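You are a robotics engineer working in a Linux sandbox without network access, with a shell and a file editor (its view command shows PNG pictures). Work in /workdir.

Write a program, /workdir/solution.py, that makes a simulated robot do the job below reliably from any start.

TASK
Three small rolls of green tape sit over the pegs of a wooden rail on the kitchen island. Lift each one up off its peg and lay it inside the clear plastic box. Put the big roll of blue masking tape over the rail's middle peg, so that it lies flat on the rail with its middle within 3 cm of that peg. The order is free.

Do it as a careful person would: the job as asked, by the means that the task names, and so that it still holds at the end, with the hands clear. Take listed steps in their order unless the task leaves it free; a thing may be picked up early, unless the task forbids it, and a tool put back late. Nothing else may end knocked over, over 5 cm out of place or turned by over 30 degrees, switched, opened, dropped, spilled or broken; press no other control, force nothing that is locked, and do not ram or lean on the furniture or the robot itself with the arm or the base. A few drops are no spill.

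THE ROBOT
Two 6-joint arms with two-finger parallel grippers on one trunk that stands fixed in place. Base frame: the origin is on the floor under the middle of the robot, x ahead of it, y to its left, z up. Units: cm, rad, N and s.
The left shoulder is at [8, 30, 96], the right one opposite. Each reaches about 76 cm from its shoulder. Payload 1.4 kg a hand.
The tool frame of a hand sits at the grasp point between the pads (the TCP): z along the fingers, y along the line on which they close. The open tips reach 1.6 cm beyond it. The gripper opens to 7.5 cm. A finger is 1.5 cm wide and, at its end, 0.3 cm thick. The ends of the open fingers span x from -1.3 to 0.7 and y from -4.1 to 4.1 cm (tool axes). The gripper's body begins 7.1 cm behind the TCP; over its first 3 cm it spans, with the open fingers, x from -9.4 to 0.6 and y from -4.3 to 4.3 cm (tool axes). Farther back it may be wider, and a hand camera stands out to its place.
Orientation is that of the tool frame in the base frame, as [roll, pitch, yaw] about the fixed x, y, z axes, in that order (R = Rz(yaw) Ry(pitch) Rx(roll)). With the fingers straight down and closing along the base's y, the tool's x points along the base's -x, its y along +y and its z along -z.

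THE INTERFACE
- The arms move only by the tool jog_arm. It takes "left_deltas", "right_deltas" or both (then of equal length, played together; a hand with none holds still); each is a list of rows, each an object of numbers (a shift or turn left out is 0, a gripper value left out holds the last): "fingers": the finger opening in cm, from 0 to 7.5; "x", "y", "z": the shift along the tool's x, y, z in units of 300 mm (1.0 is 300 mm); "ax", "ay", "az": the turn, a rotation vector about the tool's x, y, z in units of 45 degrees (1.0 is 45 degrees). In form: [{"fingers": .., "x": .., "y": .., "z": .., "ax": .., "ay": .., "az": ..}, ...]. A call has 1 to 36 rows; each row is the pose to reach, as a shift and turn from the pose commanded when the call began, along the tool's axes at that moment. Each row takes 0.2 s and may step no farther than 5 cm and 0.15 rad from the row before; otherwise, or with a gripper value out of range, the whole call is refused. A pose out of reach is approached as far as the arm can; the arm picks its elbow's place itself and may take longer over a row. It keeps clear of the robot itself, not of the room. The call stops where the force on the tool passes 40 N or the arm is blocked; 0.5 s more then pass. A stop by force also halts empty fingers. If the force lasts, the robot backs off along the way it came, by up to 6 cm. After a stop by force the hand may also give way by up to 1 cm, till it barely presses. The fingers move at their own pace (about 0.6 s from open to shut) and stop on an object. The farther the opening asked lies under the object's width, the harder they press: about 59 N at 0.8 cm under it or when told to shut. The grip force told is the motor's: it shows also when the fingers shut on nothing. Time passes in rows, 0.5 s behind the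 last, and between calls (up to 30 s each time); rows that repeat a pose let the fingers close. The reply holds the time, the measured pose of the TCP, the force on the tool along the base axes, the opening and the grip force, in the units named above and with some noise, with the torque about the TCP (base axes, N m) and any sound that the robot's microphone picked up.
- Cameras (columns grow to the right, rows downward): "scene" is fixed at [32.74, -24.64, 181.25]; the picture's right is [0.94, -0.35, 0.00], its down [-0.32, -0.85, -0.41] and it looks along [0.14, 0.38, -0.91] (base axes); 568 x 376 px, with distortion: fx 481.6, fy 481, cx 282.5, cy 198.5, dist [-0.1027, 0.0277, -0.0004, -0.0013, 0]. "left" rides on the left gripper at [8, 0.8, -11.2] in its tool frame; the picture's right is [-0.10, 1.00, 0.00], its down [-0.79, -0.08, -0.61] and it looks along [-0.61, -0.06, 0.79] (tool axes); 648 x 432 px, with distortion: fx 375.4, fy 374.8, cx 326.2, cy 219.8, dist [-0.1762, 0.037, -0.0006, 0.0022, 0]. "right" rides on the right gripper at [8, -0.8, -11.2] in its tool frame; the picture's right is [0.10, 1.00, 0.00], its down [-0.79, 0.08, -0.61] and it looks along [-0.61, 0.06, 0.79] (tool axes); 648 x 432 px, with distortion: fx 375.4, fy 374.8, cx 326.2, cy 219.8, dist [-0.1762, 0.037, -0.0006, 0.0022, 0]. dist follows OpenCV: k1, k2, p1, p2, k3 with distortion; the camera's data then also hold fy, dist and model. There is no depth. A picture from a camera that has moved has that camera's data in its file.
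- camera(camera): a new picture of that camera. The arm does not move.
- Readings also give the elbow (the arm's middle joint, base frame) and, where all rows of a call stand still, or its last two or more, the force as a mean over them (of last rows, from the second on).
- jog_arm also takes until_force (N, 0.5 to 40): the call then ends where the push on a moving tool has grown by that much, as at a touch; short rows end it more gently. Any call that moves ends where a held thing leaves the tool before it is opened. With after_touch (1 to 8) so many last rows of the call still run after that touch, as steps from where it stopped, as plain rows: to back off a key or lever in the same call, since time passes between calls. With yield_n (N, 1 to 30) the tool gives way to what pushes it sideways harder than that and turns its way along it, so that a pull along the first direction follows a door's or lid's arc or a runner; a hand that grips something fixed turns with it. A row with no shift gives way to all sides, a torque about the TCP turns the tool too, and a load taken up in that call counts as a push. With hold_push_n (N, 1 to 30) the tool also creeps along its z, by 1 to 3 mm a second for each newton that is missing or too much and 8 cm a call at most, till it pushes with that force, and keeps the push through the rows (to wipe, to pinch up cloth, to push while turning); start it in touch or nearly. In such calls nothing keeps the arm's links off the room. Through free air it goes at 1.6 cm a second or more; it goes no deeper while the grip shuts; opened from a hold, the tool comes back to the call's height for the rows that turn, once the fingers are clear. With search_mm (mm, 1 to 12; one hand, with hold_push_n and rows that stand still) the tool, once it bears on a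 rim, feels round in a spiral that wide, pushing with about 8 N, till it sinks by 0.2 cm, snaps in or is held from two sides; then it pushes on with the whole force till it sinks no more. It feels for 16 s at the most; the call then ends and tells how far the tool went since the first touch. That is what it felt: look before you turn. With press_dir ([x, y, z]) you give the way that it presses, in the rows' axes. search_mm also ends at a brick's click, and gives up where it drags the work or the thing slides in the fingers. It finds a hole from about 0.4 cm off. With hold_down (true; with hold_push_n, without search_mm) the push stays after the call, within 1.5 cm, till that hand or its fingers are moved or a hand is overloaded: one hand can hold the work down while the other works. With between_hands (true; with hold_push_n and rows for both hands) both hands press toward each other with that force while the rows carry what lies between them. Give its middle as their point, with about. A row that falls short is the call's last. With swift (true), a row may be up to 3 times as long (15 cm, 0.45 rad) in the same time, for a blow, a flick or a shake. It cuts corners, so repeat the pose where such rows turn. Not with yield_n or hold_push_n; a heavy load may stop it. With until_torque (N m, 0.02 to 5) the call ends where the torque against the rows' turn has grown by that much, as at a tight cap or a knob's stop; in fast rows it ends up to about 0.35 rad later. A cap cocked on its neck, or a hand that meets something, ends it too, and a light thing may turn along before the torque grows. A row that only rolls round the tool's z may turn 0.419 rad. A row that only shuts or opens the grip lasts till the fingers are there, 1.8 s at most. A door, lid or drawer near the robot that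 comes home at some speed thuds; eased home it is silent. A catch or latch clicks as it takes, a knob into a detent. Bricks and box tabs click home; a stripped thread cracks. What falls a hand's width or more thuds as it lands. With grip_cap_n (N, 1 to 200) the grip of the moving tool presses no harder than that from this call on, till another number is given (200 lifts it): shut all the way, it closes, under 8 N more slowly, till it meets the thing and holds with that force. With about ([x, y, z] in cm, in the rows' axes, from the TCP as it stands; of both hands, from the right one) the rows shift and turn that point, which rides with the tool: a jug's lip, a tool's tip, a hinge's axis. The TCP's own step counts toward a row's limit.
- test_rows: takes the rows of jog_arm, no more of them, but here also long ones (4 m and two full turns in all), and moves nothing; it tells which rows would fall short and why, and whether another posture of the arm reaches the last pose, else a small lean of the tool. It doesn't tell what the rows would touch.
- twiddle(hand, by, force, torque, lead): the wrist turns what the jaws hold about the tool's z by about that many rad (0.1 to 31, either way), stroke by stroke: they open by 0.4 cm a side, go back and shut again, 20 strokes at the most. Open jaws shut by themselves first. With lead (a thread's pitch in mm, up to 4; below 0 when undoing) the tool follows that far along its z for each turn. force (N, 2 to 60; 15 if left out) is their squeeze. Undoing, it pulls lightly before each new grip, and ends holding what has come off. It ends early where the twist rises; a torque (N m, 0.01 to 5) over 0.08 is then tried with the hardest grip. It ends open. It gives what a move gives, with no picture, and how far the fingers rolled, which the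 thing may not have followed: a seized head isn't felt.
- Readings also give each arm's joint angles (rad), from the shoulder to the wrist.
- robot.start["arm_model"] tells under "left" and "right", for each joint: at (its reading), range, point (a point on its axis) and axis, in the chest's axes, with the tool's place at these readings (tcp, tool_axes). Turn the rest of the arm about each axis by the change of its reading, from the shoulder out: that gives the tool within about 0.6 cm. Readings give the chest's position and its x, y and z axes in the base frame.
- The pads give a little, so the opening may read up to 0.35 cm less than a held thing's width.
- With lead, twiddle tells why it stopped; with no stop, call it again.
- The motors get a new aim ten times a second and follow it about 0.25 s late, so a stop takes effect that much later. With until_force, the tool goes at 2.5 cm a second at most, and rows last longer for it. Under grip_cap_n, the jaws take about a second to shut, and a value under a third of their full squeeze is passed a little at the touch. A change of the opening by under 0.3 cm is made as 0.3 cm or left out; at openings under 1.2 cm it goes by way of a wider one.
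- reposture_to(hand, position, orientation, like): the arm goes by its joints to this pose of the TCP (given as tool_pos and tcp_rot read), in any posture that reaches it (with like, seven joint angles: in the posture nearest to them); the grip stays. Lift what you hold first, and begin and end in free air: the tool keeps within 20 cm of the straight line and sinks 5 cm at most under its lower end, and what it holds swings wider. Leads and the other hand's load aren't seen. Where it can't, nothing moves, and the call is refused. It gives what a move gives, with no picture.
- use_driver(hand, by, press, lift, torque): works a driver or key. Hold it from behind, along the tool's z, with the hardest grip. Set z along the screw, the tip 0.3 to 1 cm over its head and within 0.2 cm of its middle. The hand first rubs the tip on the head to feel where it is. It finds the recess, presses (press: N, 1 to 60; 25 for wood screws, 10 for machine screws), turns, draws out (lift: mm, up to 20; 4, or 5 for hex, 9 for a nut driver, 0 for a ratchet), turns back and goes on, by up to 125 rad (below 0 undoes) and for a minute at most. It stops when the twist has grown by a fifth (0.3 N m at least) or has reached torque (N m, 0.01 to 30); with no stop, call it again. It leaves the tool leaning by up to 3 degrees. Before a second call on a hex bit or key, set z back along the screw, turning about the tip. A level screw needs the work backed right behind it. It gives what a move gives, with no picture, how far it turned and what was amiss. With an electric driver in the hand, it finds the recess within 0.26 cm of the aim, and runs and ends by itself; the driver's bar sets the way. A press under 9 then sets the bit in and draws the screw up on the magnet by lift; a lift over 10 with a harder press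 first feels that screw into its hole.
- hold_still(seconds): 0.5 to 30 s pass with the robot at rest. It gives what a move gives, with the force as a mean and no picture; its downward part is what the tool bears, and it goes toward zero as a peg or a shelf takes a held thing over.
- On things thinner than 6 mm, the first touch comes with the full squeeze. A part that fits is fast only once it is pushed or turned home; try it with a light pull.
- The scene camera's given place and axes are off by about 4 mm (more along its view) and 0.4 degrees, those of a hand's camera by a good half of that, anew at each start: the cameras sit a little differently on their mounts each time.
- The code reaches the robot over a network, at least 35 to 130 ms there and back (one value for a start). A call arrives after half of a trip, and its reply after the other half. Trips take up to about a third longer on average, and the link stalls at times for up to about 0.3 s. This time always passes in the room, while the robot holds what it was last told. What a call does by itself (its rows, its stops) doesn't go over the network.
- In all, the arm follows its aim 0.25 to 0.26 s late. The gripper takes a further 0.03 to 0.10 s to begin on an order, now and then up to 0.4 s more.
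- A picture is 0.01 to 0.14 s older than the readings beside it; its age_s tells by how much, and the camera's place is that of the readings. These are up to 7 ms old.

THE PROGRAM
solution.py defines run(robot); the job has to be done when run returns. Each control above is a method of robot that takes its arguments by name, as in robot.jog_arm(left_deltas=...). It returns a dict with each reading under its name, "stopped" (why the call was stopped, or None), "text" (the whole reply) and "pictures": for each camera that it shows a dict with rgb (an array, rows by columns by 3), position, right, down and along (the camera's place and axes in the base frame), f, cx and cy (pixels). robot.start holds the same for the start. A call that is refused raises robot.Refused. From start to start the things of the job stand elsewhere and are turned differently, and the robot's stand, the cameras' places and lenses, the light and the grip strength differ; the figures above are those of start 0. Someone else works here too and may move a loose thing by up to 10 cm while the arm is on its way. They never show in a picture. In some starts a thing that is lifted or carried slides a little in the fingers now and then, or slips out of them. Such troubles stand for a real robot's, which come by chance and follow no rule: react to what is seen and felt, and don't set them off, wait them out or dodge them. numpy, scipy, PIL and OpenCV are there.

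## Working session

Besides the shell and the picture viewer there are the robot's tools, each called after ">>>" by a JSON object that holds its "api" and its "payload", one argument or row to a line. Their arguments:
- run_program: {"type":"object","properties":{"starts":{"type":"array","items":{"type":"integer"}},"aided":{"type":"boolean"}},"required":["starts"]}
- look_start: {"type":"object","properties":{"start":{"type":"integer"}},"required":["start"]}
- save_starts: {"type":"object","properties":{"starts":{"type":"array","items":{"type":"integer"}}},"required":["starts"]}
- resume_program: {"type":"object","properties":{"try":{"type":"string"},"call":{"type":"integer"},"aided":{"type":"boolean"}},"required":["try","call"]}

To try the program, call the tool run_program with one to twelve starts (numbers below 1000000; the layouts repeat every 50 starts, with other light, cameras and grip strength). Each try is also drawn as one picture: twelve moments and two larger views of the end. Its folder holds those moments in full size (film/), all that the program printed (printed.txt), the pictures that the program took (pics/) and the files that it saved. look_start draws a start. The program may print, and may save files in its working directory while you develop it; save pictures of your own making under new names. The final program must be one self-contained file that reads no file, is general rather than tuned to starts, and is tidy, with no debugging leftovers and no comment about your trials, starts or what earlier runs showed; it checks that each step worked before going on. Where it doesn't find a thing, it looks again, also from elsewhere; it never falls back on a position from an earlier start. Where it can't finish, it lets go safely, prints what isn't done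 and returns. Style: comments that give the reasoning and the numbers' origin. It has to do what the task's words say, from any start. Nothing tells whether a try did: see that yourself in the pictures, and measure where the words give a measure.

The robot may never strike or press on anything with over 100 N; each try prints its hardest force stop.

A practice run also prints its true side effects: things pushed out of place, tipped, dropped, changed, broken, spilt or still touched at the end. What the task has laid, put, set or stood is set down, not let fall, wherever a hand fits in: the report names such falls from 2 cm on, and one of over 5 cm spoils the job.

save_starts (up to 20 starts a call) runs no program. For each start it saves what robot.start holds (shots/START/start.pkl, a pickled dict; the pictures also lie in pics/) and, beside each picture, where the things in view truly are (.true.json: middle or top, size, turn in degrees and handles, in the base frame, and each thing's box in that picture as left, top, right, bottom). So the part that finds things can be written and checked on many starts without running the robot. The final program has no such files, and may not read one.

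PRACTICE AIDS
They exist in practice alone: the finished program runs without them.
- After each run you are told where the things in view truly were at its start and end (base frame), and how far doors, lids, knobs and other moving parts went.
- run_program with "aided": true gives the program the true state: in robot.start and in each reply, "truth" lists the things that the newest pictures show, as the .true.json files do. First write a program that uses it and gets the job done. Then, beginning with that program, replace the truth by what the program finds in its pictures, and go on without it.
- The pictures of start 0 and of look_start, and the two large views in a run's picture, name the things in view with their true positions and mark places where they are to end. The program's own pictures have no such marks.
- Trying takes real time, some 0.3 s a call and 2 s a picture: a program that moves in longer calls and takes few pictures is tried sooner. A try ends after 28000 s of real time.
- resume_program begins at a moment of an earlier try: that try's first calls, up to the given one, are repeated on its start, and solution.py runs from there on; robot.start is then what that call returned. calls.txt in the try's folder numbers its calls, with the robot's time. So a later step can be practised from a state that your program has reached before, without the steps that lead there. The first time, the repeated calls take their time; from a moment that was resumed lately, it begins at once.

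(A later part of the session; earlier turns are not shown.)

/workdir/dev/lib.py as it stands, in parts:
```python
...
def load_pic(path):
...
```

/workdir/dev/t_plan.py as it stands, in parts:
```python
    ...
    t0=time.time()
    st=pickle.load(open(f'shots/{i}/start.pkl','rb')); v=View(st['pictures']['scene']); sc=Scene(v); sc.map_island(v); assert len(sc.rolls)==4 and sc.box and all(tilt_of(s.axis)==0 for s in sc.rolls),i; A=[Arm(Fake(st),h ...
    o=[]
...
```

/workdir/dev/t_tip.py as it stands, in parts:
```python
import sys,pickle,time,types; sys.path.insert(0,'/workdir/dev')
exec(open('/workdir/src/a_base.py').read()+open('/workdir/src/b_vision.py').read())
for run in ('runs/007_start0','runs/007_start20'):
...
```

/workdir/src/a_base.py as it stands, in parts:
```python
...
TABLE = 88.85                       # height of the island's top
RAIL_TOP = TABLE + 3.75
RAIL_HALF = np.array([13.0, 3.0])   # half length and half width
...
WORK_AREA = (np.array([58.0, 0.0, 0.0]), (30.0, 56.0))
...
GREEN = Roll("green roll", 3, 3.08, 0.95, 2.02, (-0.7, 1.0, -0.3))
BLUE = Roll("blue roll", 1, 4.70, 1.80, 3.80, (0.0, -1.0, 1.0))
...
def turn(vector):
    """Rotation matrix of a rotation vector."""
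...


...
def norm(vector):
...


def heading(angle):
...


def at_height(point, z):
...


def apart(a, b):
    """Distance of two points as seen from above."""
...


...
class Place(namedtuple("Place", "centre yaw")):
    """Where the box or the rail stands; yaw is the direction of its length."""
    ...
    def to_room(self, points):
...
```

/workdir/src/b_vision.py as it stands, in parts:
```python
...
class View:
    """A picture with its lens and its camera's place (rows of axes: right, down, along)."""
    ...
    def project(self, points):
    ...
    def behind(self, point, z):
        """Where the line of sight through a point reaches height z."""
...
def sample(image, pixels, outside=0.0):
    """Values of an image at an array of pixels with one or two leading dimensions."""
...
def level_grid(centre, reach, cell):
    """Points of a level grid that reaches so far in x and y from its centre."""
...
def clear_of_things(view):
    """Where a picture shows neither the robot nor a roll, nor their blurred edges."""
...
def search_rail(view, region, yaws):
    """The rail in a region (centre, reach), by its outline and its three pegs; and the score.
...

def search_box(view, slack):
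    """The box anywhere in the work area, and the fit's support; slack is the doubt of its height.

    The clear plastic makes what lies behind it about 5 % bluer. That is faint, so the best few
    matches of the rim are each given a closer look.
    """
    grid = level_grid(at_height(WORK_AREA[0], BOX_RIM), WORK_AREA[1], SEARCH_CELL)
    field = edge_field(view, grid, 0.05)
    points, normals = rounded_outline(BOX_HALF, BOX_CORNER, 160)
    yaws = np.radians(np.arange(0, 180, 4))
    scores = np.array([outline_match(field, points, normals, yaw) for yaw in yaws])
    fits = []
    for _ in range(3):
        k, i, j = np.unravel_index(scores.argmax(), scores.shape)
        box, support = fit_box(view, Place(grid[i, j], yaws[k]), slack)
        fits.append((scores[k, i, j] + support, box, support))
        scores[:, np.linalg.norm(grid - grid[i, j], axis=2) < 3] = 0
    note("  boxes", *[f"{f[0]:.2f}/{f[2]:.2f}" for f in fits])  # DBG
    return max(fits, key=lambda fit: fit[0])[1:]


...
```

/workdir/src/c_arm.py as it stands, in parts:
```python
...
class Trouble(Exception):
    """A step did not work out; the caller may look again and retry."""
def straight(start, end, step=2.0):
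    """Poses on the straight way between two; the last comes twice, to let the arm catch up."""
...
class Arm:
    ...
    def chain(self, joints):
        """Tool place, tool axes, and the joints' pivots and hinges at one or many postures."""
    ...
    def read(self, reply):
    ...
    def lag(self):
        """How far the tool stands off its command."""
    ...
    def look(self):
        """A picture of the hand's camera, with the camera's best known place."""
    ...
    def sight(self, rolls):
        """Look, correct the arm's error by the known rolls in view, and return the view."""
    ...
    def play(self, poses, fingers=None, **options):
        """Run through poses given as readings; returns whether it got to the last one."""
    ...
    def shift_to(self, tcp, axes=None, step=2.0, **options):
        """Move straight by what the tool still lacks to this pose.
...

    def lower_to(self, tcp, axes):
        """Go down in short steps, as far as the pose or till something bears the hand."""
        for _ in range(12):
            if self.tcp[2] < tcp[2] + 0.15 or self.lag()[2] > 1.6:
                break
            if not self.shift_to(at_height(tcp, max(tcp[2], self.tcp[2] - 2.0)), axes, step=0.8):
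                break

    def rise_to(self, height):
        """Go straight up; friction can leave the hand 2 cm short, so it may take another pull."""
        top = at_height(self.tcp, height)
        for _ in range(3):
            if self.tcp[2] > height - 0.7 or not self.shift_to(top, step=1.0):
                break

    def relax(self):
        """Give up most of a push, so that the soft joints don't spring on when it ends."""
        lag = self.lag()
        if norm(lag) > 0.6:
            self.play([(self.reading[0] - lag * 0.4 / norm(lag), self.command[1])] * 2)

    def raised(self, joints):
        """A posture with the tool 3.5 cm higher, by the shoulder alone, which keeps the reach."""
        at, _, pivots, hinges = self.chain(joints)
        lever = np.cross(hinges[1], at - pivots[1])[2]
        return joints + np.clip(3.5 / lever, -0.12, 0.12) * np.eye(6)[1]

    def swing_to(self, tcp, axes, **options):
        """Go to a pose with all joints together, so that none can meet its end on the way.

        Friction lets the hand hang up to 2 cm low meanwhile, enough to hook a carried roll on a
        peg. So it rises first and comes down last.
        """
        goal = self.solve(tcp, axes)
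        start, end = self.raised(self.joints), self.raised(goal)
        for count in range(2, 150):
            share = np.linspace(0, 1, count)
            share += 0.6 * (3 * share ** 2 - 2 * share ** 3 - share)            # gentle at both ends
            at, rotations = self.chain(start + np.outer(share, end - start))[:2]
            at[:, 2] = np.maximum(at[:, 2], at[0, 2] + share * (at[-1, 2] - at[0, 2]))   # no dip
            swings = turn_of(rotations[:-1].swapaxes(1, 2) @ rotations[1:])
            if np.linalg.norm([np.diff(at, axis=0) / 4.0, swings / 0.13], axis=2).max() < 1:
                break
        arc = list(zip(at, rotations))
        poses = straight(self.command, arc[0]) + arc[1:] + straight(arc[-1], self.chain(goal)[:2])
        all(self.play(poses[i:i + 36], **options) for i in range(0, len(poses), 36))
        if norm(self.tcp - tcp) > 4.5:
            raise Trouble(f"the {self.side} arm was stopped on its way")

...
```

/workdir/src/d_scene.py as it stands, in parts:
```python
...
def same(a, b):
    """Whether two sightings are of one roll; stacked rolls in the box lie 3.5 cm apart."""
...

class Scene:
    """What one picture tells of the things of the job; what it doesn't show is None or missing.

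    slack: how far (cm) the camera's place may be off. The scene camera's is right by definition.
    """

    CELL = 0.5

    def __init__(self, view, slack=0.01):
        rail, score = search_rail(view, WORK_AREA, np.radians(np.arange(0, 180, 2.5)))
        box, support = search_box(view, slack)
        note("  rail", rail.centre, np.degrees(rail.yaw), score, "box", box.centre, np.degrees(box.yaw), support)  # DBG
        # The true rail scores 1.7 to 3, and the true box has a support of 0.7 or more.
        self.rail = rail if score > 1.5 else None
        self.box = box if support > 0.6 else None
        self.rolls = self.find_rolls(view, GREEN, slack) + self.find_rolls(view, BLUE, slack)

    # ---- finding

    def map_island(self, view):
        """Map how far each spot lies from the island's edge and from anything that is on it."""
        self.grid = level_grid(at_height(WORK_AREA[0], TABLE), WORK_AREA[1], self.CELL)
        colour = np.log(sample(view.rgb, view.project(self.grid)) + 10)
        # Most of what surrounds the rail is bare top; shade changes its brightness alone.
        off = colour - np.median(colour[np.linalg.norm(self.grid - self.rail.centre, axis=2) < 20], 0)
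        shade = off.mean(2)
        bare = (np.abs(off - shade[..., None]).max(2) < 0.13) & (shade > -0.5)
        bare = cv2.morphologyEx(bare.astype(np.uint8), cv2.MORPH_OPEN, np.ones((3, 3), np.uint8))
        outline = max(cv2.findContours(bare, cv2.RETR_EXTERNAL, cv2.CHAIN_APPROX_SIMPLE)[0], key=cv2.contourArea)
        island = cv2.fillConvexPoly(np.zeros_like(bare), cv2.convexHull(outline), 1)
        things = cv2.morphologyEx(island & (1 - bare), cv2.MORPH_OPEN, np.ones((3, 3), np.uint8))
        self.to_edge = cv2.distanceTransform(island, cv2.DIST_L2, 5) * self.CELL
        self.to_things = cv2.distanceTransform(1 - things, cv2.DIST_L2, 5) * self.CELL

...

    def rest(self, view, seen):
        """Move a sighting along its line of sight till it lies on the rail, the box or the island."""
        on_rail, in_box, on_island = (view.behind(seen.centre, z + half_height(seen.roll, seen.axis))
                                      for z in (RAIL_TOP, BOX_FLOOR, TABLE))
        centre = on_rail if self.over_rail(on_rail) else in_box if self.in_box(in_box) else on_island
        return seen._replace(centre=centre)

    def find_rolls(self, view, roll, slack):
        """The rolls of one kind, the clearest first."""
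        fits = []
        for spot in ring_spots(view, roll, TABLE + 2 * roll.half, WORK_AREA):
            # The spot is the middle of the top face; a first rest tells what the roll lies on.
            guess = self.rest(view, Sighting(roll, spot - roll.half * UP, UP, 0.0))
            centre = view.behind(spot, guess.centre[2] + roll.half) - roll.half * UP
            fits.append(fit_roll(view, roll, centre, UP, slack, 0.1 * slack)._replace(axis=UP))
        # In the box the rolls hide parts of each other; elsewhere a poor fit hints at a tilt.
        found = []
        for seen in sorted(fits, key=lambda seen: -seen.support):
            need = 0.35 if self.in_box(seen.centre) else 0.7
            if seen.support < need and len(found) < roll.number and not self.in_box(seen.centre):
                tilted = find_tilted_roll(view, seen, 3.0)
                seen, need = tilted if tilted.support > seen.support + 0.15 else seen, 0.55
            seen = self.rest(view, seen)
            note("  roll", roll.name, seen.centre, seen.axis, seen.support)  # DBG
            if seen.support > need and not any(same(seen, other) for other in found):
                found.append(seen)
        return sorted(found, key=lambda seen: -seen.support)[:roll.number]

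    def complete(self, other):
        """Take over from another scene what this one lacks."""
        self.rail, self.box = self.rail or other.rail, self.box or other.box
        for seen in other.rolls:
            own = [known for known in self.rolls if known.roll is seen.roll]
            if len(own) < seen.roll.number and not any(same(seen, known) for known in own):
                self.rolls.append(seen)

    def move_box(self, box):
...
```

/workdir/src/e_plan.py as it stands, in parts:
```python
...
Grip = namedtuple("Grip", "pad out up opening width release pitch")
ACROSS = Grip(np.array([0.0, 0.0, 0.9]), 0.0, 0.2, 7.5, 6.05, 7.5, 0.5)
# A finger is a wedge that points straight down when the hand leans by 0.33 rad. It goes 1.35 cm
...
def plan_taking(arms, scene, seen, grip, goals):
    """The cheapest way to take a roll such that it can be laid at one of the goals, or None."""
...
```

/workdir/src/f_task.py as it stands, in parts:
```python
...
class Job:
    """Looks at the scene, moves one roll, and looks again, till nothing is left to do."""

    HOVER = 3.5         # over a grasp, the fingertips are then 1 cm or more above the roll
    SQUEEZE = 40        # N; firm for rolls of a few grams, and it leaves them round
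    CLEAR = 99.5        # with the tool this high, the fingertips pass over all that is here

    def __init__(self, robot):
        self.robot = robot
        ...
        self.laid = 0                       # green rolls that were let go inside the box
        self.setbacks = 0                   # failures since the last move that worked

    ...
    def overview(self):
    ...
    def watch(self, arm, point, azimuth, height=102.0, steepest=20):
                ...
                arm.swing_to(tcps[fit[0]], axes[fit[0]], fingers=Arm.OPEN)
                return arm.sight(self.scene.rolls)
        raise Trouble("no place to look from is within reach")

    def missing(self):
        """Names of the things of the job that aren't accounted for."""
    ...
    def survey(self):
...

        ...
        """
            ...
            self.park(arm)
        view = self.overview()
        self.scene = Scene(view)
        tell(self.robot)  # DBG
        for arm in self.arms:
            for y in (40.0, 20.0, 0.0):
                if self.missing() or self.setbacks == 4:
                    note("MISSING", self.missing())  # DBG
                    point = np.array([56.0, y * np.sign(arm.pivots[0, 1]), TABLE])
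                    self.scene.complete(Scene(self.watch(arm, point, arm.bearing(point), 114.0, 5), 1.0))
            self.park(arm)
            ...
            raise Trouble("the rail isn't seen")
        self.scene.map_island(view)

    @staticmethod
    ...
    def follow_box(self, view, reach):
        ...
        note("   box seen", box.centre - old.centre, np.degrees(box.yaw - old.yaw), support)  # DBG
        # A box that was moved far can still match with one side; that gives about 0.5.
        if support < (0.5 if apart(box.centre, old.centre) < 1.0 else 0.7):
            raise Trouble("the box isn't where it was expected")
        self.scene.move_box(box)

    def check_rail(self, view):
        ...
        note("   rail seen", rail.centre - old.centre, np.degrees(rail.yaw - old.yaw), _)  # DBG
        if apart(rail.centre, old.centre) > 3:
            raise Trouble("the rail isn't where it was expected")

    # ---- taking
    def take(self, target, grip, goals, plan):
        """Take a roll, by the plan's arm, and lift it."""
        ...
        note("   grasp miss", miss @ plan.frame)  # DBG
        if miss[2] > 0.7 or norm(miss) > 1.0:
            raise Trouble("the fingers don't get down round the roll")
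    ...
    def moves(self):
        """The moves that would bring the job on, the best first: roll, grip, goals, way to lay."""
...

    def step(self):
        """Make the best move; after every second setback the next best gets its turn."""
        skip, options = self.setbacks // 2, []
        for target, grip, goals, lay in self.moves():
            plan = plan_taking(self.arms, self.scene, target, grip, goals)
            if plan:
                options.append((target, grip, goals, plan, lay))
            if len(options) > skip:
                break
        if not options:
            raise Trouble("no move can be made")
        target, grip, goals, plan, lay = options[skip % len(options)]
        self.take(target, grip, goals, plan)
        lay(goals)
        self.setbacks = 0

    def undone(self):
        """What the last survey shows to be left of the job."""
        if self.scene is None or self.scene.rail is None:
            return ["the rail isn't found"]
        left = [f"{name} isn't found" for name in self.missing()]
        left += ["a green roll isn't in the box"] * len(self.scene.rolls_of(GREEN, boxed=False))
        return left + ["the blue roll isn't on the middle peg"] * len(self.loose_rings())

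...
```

```bash
cd /workdir; python3 - <<'EOF'
def sub(f,a,b,n=1):
    s=open(f).read(); assert s.count(a)==n,(f,a,s.count(a)); open(f,'w').write(s.replace(a,b))
C='src/c_arm.py'; F='src/f_task.py'; B='src/b_vision.py'; D='src/d_scene.py'; E='src/e_plan.py'; A='src/a_base.py'
# --- arm
s=open(C).read()
a=s.index("    def lower_to("); b=s.index("    def relax(")
s=s[:a]+'''    def lower_to(self, tcp, axes):
        """Go down in short steps, as far as the pose or till something bears the hand.

        A hand that is borne stays above its command. So does one that friction holds, by up to
        1.7 cm, which is why more is asked where no touch is expected yet.
        """
        for _ in range(12):
            left = self.tcp[2] - tcp[2]
            if left < 0.15 or self.lag()[2] > (1.6 if left < 0.7 else 2.5):
                break
            # The last bit goes slowly, and straight down, so as not to scrape.
            aim = at_height(tcp if left > 0.7 else self.tcp, self.tcp[2] - min(left, 2.0))
            if not self.shift_to(aim, axes, step=0.8 if left > 2.5 else 0.4):
                break

    def rise_to(self, height):
        """Go straight up; the shoulder makes good what friction or the reach's end takes off."""
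        if self.tcp[2] < height - 0.7:
            self.shift_to(at_height(self.tcp, height), step=1.0)
        for _ in range(2):
            if self.tcp[2] < height - 0.7:
                posture = self.raised(self.joints, height - self.tcp[2] - min(self.lag()[2], 0))
                self.play(straight(self.command, self.chain(posture)[:2], 1.0))

'''+s[b:]
open(C,'w').write(s)
sub(C,'''    def raised(self, joints):
        """A posture with the tool 3.5 cm higher, by the shoulder alone, which keeps the reach."""''',
'''    def raised(self, joints, height):
        """A posture with the tool higher, by the shoulder alone, which keeps the reach."""''')
sub(C,"np.clip(3.5 / lever, -0.12, 0.12)","np.clip(height / lever, -0.12, 0.12)")
sub(C,"self.raised(self.joints), self.raised(goal)","self.raised(self.joints, 3.5), self.raised(goal, 3.5)")
sub(E,"ACROSS = Grip(np.array([0.0, 0.0, 0.9]), 0.0, 0.2,","ACROSS = Grip(np.array([0.0, 0.0, 0.9]), 0.0, 0.4,")
sub(F,"if miss[2] > 0.7 or","if miss[2] > 0.6 or")
# --- vision
sub(B,'''def search_box(view, slack):
    """The box anywhere in the work area, and the fit's support; slack is the doubt of its height.

    The clear plastic makes what lies behind it about 5 % bluer. That is faint, so the best few
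    matches of the rim are each given a closer look.
    """''','''def search_box(view, slack, last):
    """The box anywhere in the work area, and the fit's support; slack is the doubt of its height.

    The clear plastic makes what lies behind it about 5 % bluer. That is faint, so the best few
    matches of the rim are each given a closer look, and its last place, if any, a head start.
    """''')
sub(B,'''    fits = []
    for _ in range(3):
        k, i, j''','''    if last:
        scores += 0.25 * (np.linalg.norm(grid - last.centre, axis=2) < 2)
    fits = []
    for _ in range(3):
        k, i, j''')
# --- scene
s=open(D).read()
a=s.index("class Scene:"); b=s.index("    # ---- finding")
s=s[:a]+'''class Scene:
    """What one picture tells of the things of the job; what it doesn't show is None or missing.

    slack: how far (cm) the camera's place may be off. The scene camera's is right by definition.
    last: the scene before this one, which tells where to look hardest.
    """

    CELL = 0.5

    def __init__(self, view, slack=0.01, last=None):
        self.view, self.slack = view, slack
        rail, score = search_rail(view, WORK_AREA, np.radians(np.arange(0, 180, 2.5)))
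        # The rail mostly scores 2 to 3, and other things up to 1.5. In a burnt-out picture it
        # drops to 1 once it is bare, which is still enough to tell that it hasn't moved.
        if last and last.rail:
            staying = search_rail(view, (last.rail.centre, (0.3, 0.3)), [last.rail.yaw])[1] + 0.8
            note("  stay", staying)  # DBG
            rail, score = (last.rail, staying) if staying > score else (rail, score)
        box, support = search_box(view, slack, last and last.box)
        note("  rail", rail.centre, np.degrees(rail.yaw), score, "box", box.centre, np.degrees(box.yaw), support)  # DBG
        self.rail = rail if score > 1.5 else None
        self.box = box if support > 0.55 else None      # the true box gives 0.65 or more
        self.rolls = self.find_rolls(GREEN) + self.find_rolls(BLUE)

'''+s[b:]
open(D,'w').write(s)
sub(D,'''    def map_island(self, view):''','''    def map_island(self):''')
sub(D,"colour = np.log(sample(view.rgb, view.project(self.grid)) + 10)","colour = np.log(sample(self.view.rgb, self.view.project(self.grid)) + 10)")
sub(D,"    def rest(self, view, seen):","    def rest(self, seen):")
sub(D,"(view.behind(seen.centre, z + half","(self.view.behind(seen.centre, z + half")
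sub(D,"self.rest(view, ","self.rest(",2)
sub(D,'''    def find_rolls(self, view, roll, slack):
        """The rolls of one kind, the clearest first."""
        fits = []
''','''    def find_rolls(self, roll):
        """The rolls of one kind, the clearest first."""
        view, slack, fits = self.view, self.slack, []
''')
sub(D,'''        self.rail, self.box = self.rail or other.rail, self.box or other.box
''','''        if (other.rail and not self.rail) or (other.box and not self.box):
            self.rail, self.box = self.rail or other.rail, self.box or other.box
            # A roll's place follows from what it lies on.
            self.rolls = self.find_rolls(GREEN) + self.find_rolls(BLUE)
''')
# --- task
sub(F,'''        view = self.overview()
        self.scene = Scene(view)
''','''        self.scene = Scene(self.overview(), last=self.scene)
''')
sub(F,"        self.scene.map_island(view)\n","        self.scene.map_island()\n")
sub(F,'''                return arm.sight(self.scene.rolls)
''','''                # Without the rail, the rolls' heights are guesses and would mislead the arm.
                return arm.sight(self.scene.rolls if self.scene.rail else [])
''')
sub(F,'''        view = self.overview()
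        fresh = Scene(view)
        fresh.rolls = [seen for seen in fresh.rolls if apart(view.behind(seen.centre, arm.tcp[2]), arm.tcp) > 7]
        fresh.complete(self.scene)          # the arm hides some things
        fresh.map_island(view)
''','''        view = self.overview()
        fresh = Scene(view, last=self.scene)
        fresh.complete(self.scene)          # the arm hides some things
        # The roll in the hand doesn't count.
        fresh.rolls = [seen for seen in fresh.rolls
                       if apart(view.behind(seen.centre, arm.tcp[2]), arm.tcp) > 7
                       or any(same(seen, known) for known in self.scene.rolls)]
        fresh.map_island()
''')
sub(F,'''        # A box that was moved far can still match with one side; that gives about 0.5.
        if support < (0.5 if apart(box.centre, old.centre) < 1.0 else 0.7):
            raise Trouble("the box isn't where it was expected")
        self.scene.move_box(box)
''','''        # A fit of one side gives about 0.5; that can confirm a place, but not correct it.
        if support > 0.7:
            self.scene.move_box(box)
        elif support < 0.4 or apart(box.centre, old.centre) > 1.6:
            raise Trouble("the box isn't where it was expected")
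''')
sub(F,'''        if apart(rail.centre, old.centre) > 3:
''','''        if apart(rail.centre, old.centre) > 3:
            self.doubted = True
''') if 0 else None
s=open(F).read()
a=s.index("    def step(self):"); b=s.index("    def undone(self):")
s=s[:a]+'''    def step(self):
        """Make the first move that has an easy plan, or else the first that has any.

        After every second setback the next one gets its turn.
        """
        easy, hard, skip = [], [], self.setbacks // 2
        for target, grip, goals, lay in self.moves():
            plan = plan_taking(self.arms, self.scene, target, grip, goals)
            if plan:
                # Two rolls set down in a row show that nothing easier is to be had.
                fair = plan.cost < self.EASY or self.staged > 1
                (easy if fair else hard).append((target, grip, goals, plan, lay))
            if len(easy) > skip:
                break
        options = easy + hard
        if not options:
            raise Trouble("no move can be made")
        target, grip, goals, plan, lay = options[skip % len(options)]
        self.take(target, grip, goals, plan)
        lay(goals)
        self.setbacks, self.staged = 0, self.staged + 1 if lay == self.lay_on_island else 0

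'''+s[b:]
open(F,'w').write(s)
sub(F,'''    CLEAR = 99.5 ''','''    EASY = 3.5          # a dearer plan brings the hand within millimetres of something
    CLEAR = 99.5 ''')
sub(F,'''        self.setbacks = 0                   # failures''','''        self.staged = 0                     # moves in a row that ended on the island
        self.setbacks = 0                   # failures''')
EOF
sed -i 's/sc.map_island(v)/sc.map_island()/' dev/t_plan.py
./build.sh dbg; export OMP_NUM_THREADS=1; python3 - <<'EOF'
exec(open('/workdir/dev/lib.py').read())
import re
def note(*a):
    if a[0].strip() in('rail','stay','boxes'): print(*[('%.2f'%x if isinstance(x,(float,np.floating)) else x) for x in a],end=' ')
run='016_start19'; F=_files(run); T=open(f'runs/{run}/notes.txt').read(); sc=None
for c in [int(c) for c in re.findall(r'pic scene call (\d+)',T)][:8]:
    sc=Scene(load_pic(F[c]),last=sc); print(len(sc.rolls))
EOF
```

```text
1650 lines
  boxes 0.86/0.32 0.94/0.43 1.24/0.73   rail [67.8 27.3 92.6] 90.00 2.43 box [50.45 11.28 94.7 ] 108.45 0.73 4
  stay 1.46   boxes 1.49/0.71 0.93/0.42 0.63/0.19   rail [67.8 27.3 92.6] 90.00 1.46 box [50.46 11.27 94.7 ] 108.55 0.71 4
  boxes 1.79/0.93 1.03/0.46 0.96/0.40   rail [66.  27.3 92.6] 115.00 1.31 box [50.47 11.26 94.7 ] 108.53 0.93 3
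  boxes 1.46/0.71 0.89/0.41 0.65/0.24   rail [68.1 27.9 92.6] 87.50 1.29 box [50.45 11.26 94.7 ] 108.45 0.71 4
  boxes 1.49/0.73 0.87/0.30 0.84/0.33   rail [60.9 32.4 92.6] 152.50 1.41 box [50.46 11.29 94.7 ] 108.54 0.73 4
  boxes 1.47/0.73 0.99/0.47 0.72/0.27   rail [61.8 22.8 92.6] 152.50 1.37 box [50.44 11.28 94.7 ] 108.25 0.73 4
  boxes 1.35/0.67 0.94/0.37 1.04/0.51   rail [69.9 27.9 92.6] 90.00 1.09 box [50.42 11.29 94.7 ] 108.30 0.67 4
  boxes 1.43/0.73 0.95/0.36 0.92/0.42   rail [69.9 27.9 92.6] 90.00 1.11 box [50.43 11.3  94.7 ] 108.54 0.73 4
```

```bash
cd /workdir; python3 - <<'EOF'
def sub(f,a,b,n=1):
    s=open(f).read(); assert s.count(a)==n,(f,a,s.count(a)); open(f,'w').write(s.replace(a,b))
C='src/c_arm.py'; F='src/f_task.py'; B='src/b_vision.py'; D='src/d_scene.py'; E='src/e_plan.py'; A='src/a_base.py'
s=open(D).read()
a=s.index("        # The rail mostly scores"); b=s.index("        box, support = search_box")
s=s[:a]+s[b:]; open(D,'w').write(s)
sub(D,'''        self.rail = rail if score > 1.5 else None
''','''        # The rail mostly scores 2 to 3, and other things up to 1.5. In a burnt-out picture it is
        # found only while it bears its rolls; later it is enough to see that it hasn't moved.
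        self.rail = rail if score > 1.6 else None
        if not self.rail and last and last.rail and rail_likeness(view, last.view, last.rail) > 0.8:
            self.rail = last.rail
''')
sub(B,'''def search_box(view, slack, last):''','''def rail_likeness(view, earlier, rail):
    """How alike two pictures of one camera are round the rail's ends; near 1 if it stayed put."""
    clear = clear_of_things(view) * clear_of_things(earlier)
    edges = [cv2.GaussianBlur(picture.rgb[..., 2], (0, 0), 1) for picture in (view, earlier)]
    edges = [image - cv2.GaussianBlur(image * clear, (0, 0), 2.5)
             / (cv2.GaussianBlur(clear, (0, 0), 2.5) + 1e-6) for image in edges]
    likeness = []
    for way in (1, -1):
        end = np.array([way * (RAIL_HALF[0] + 0.5), 0.0, (TABLE - RAIL_TOP) / 2])
        pixels = view.project(rail.to_room(level_grid(end, (2.0, 4.0), 0.2)))
        now, then = (sample(image * clear, pixels).ravel() for image in edges)
        likeness.append(now @ then / (norm(now) * norm(then) + 1e-6))
    return min(likeness)


def search_box(view, slack, last):''')
sub(F,'''        if apart(rail.centre, old.centre) > 3:
''','''        if apart(rail.centre, old.centre) > 3:
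            self.scene.rail = rail
''')
EOF
cat > dev/t_like.py <<'EOF'
exec(open('/workdir/dev/lib.py').read())
import re
R=pickle.load(open('out/rails.pkl','rb'))
for run in sorted(os.listdir('runs')):
    if not re.match(r'01[236]',run): continue
    T=open(f'runs/{run}/notes.txt').read(); F=_files(run); calls=[int(c) for c in re.findall(r'pic scene call (\d+)',T)][:10]
    rail=Place(*R[int(run.split('start')[1])]); V=[load_pic(F[c]) for c in calls]
    o=[rail_likeness(a,b,rail) for a,b in zip(V,V[1:])]; m=[]
    for d in (0.5,1,3):
        w=load_pic(F[calls[1]]); px=w.project(np.array([rail.centre,rail.centre+d*heading(rail.yaw)])); t=px[1]-px[0]
        M=np.float32([[1,0,t[0]],[0,1,t[1]]]); p=json.load(open(F[calls[1]][:-4]+'.json')); p['rgb']=cv2.warpAffine(cv2.imread(F[calls[1]]),M,w.dark.shape[::-1])[...,::-1]
        m.append(rail_likeness(View(p),V[0],rail))
    print(run,np.array(o),np.array(m))
EOF
export OMP_NUM_THREADS=1; python3 dev/t_like.py
```

```text
012_start0 [0.9  0.99 0.99 0.99 0.99 0.99 0.98 0.99] [ 0.44 -0.17 -0.25]
012_start21 [0.95 0.99 0.99 0.99 0.93 0.99 0.99] [ 0.43 -0.05 -0.08]
013_start0 [0.92 0.99 0.99 0.99 0.97 0.99 0.98] [ 0.48 -0.15 -0.21]
013_start18 [0.93 0.99 0.99 0.99 0.93 0.82 0.99 0.29 0.99] [ 0.61  0.12 -0.08]
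013_start2 [0.99 0.91 0.99 1.   1.   0.94 0.99 0.99] [0.71 0.35 0.07]
013_start29 [0.94 0.98 0.98 0.98 0.98 0.99 0.93 0.98 0.99] [ 0.39 -0.18 -0.09]
013_start46 [0.95 1.   0.99 0.99 0.94 0.99 0.99] [ 0.44 -0.16 -0.1 ]
013_start6 [0.92 0.98 0.98 0.99 0.99 0.99 0.99 0.99 0.93] [ 0.47 -0.16 -0.47]
016_start1 [0.94 0.98 1.   1.   0.87 1.   1.  ] [ 0.49  0.02 -0.04]
016_start12 [0.96 1.   0.99 1.   0.95 1.   1.  ] [ 0.68  0.27 -0.14]
016_start18 [0.93 0.96 0.97 0.99 0.99 0.99 0.91 1.   0.99] [ 0.59  0.12 -0.07]
016_start19 [0.94 0.98 0.99 0.99 0.99 0.99 0.99 0.99 0.99] [ 0.28 -0.2  -0.2 ]
016_start3 [0.97 0.99 0.97 0.98 0.98 0.93 0.98 0.99] [0.44 0.09 0.01]
016_start39 [0.92 0.97 0.97 0.97 0.97 0.89 0.97 0.98 0.98] [0.48 0.08 0.08]
016_start7 [0.86 1.   0.96 1.   1.   1.   0.99] [ 0.4  -0.13 -0.01]
016_start9 [0.95 0.99 0.99 1.   0.93 1.   1.   1.   0.98] [ 0.62  0.2  -0.21]
```

```bash
cd /workdir; ls; ls src dev; wc -l src/*.py; cat build.sh
```

```text
build.sh
dev
out
pics
runs
shots
solution.py
src
start0
dev:
cam.py
crops.py
dbg.py
fit1.py
fit2.py
kin.py
lib.py
mkbox.py
mont.py
nt.sh
pics.py
probe.py
sheet.py
steps.py
t_box.py
t_box2.py
t_box3.py
t_cal.py
t_cal2.py
t_cal3.py
t_cal4.py
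t_like.py
t_map.py
t_p2.py
t_plan.py
t_prof.py
t_rail.py
t_rail2.py
t_rail3.py
t_rail4.py
t_rail5.py
t_rail6.py
t_rail7.py
t_railcol.py
t_sbox.py
t_sc2.py
t_scene.py
t_tip.py
v_rail.py
x2.py
x3.py
x4.py
x5.py
x_core.py
x_help.py

src:
a_base.py
b_vision.py
c_arm.py
d_scene.py
e_plan.py
f_task.py
  120 src/a_base.py
  483 src/b_vision.py
  333 src/c_arm.py
  138 src/d_scene.py
  202 src/e_plan.py
  352 src/f_task.py
 1628 total
#!/bin/bash
# build.sh dbg|final
cd /workdir
python3 - "$1" <<'PY'
import sys,glob
s='\n\n\n'.join(open(f).read().strip('\n') for f in sorted(glob.glob('src/[a-z]_*.py')))+'\n'
if sys.argv[1]=='final': s=''.join(l for l in s.splitlines(True) if not l.rstrip().endswith('# DBG'))
else: s+=open('dev/dbg.py').read()
open('solution.py','w').write(s); compile(s,'solution.py','exec'); print(len(s.splitlines()),'lines')
PY
```

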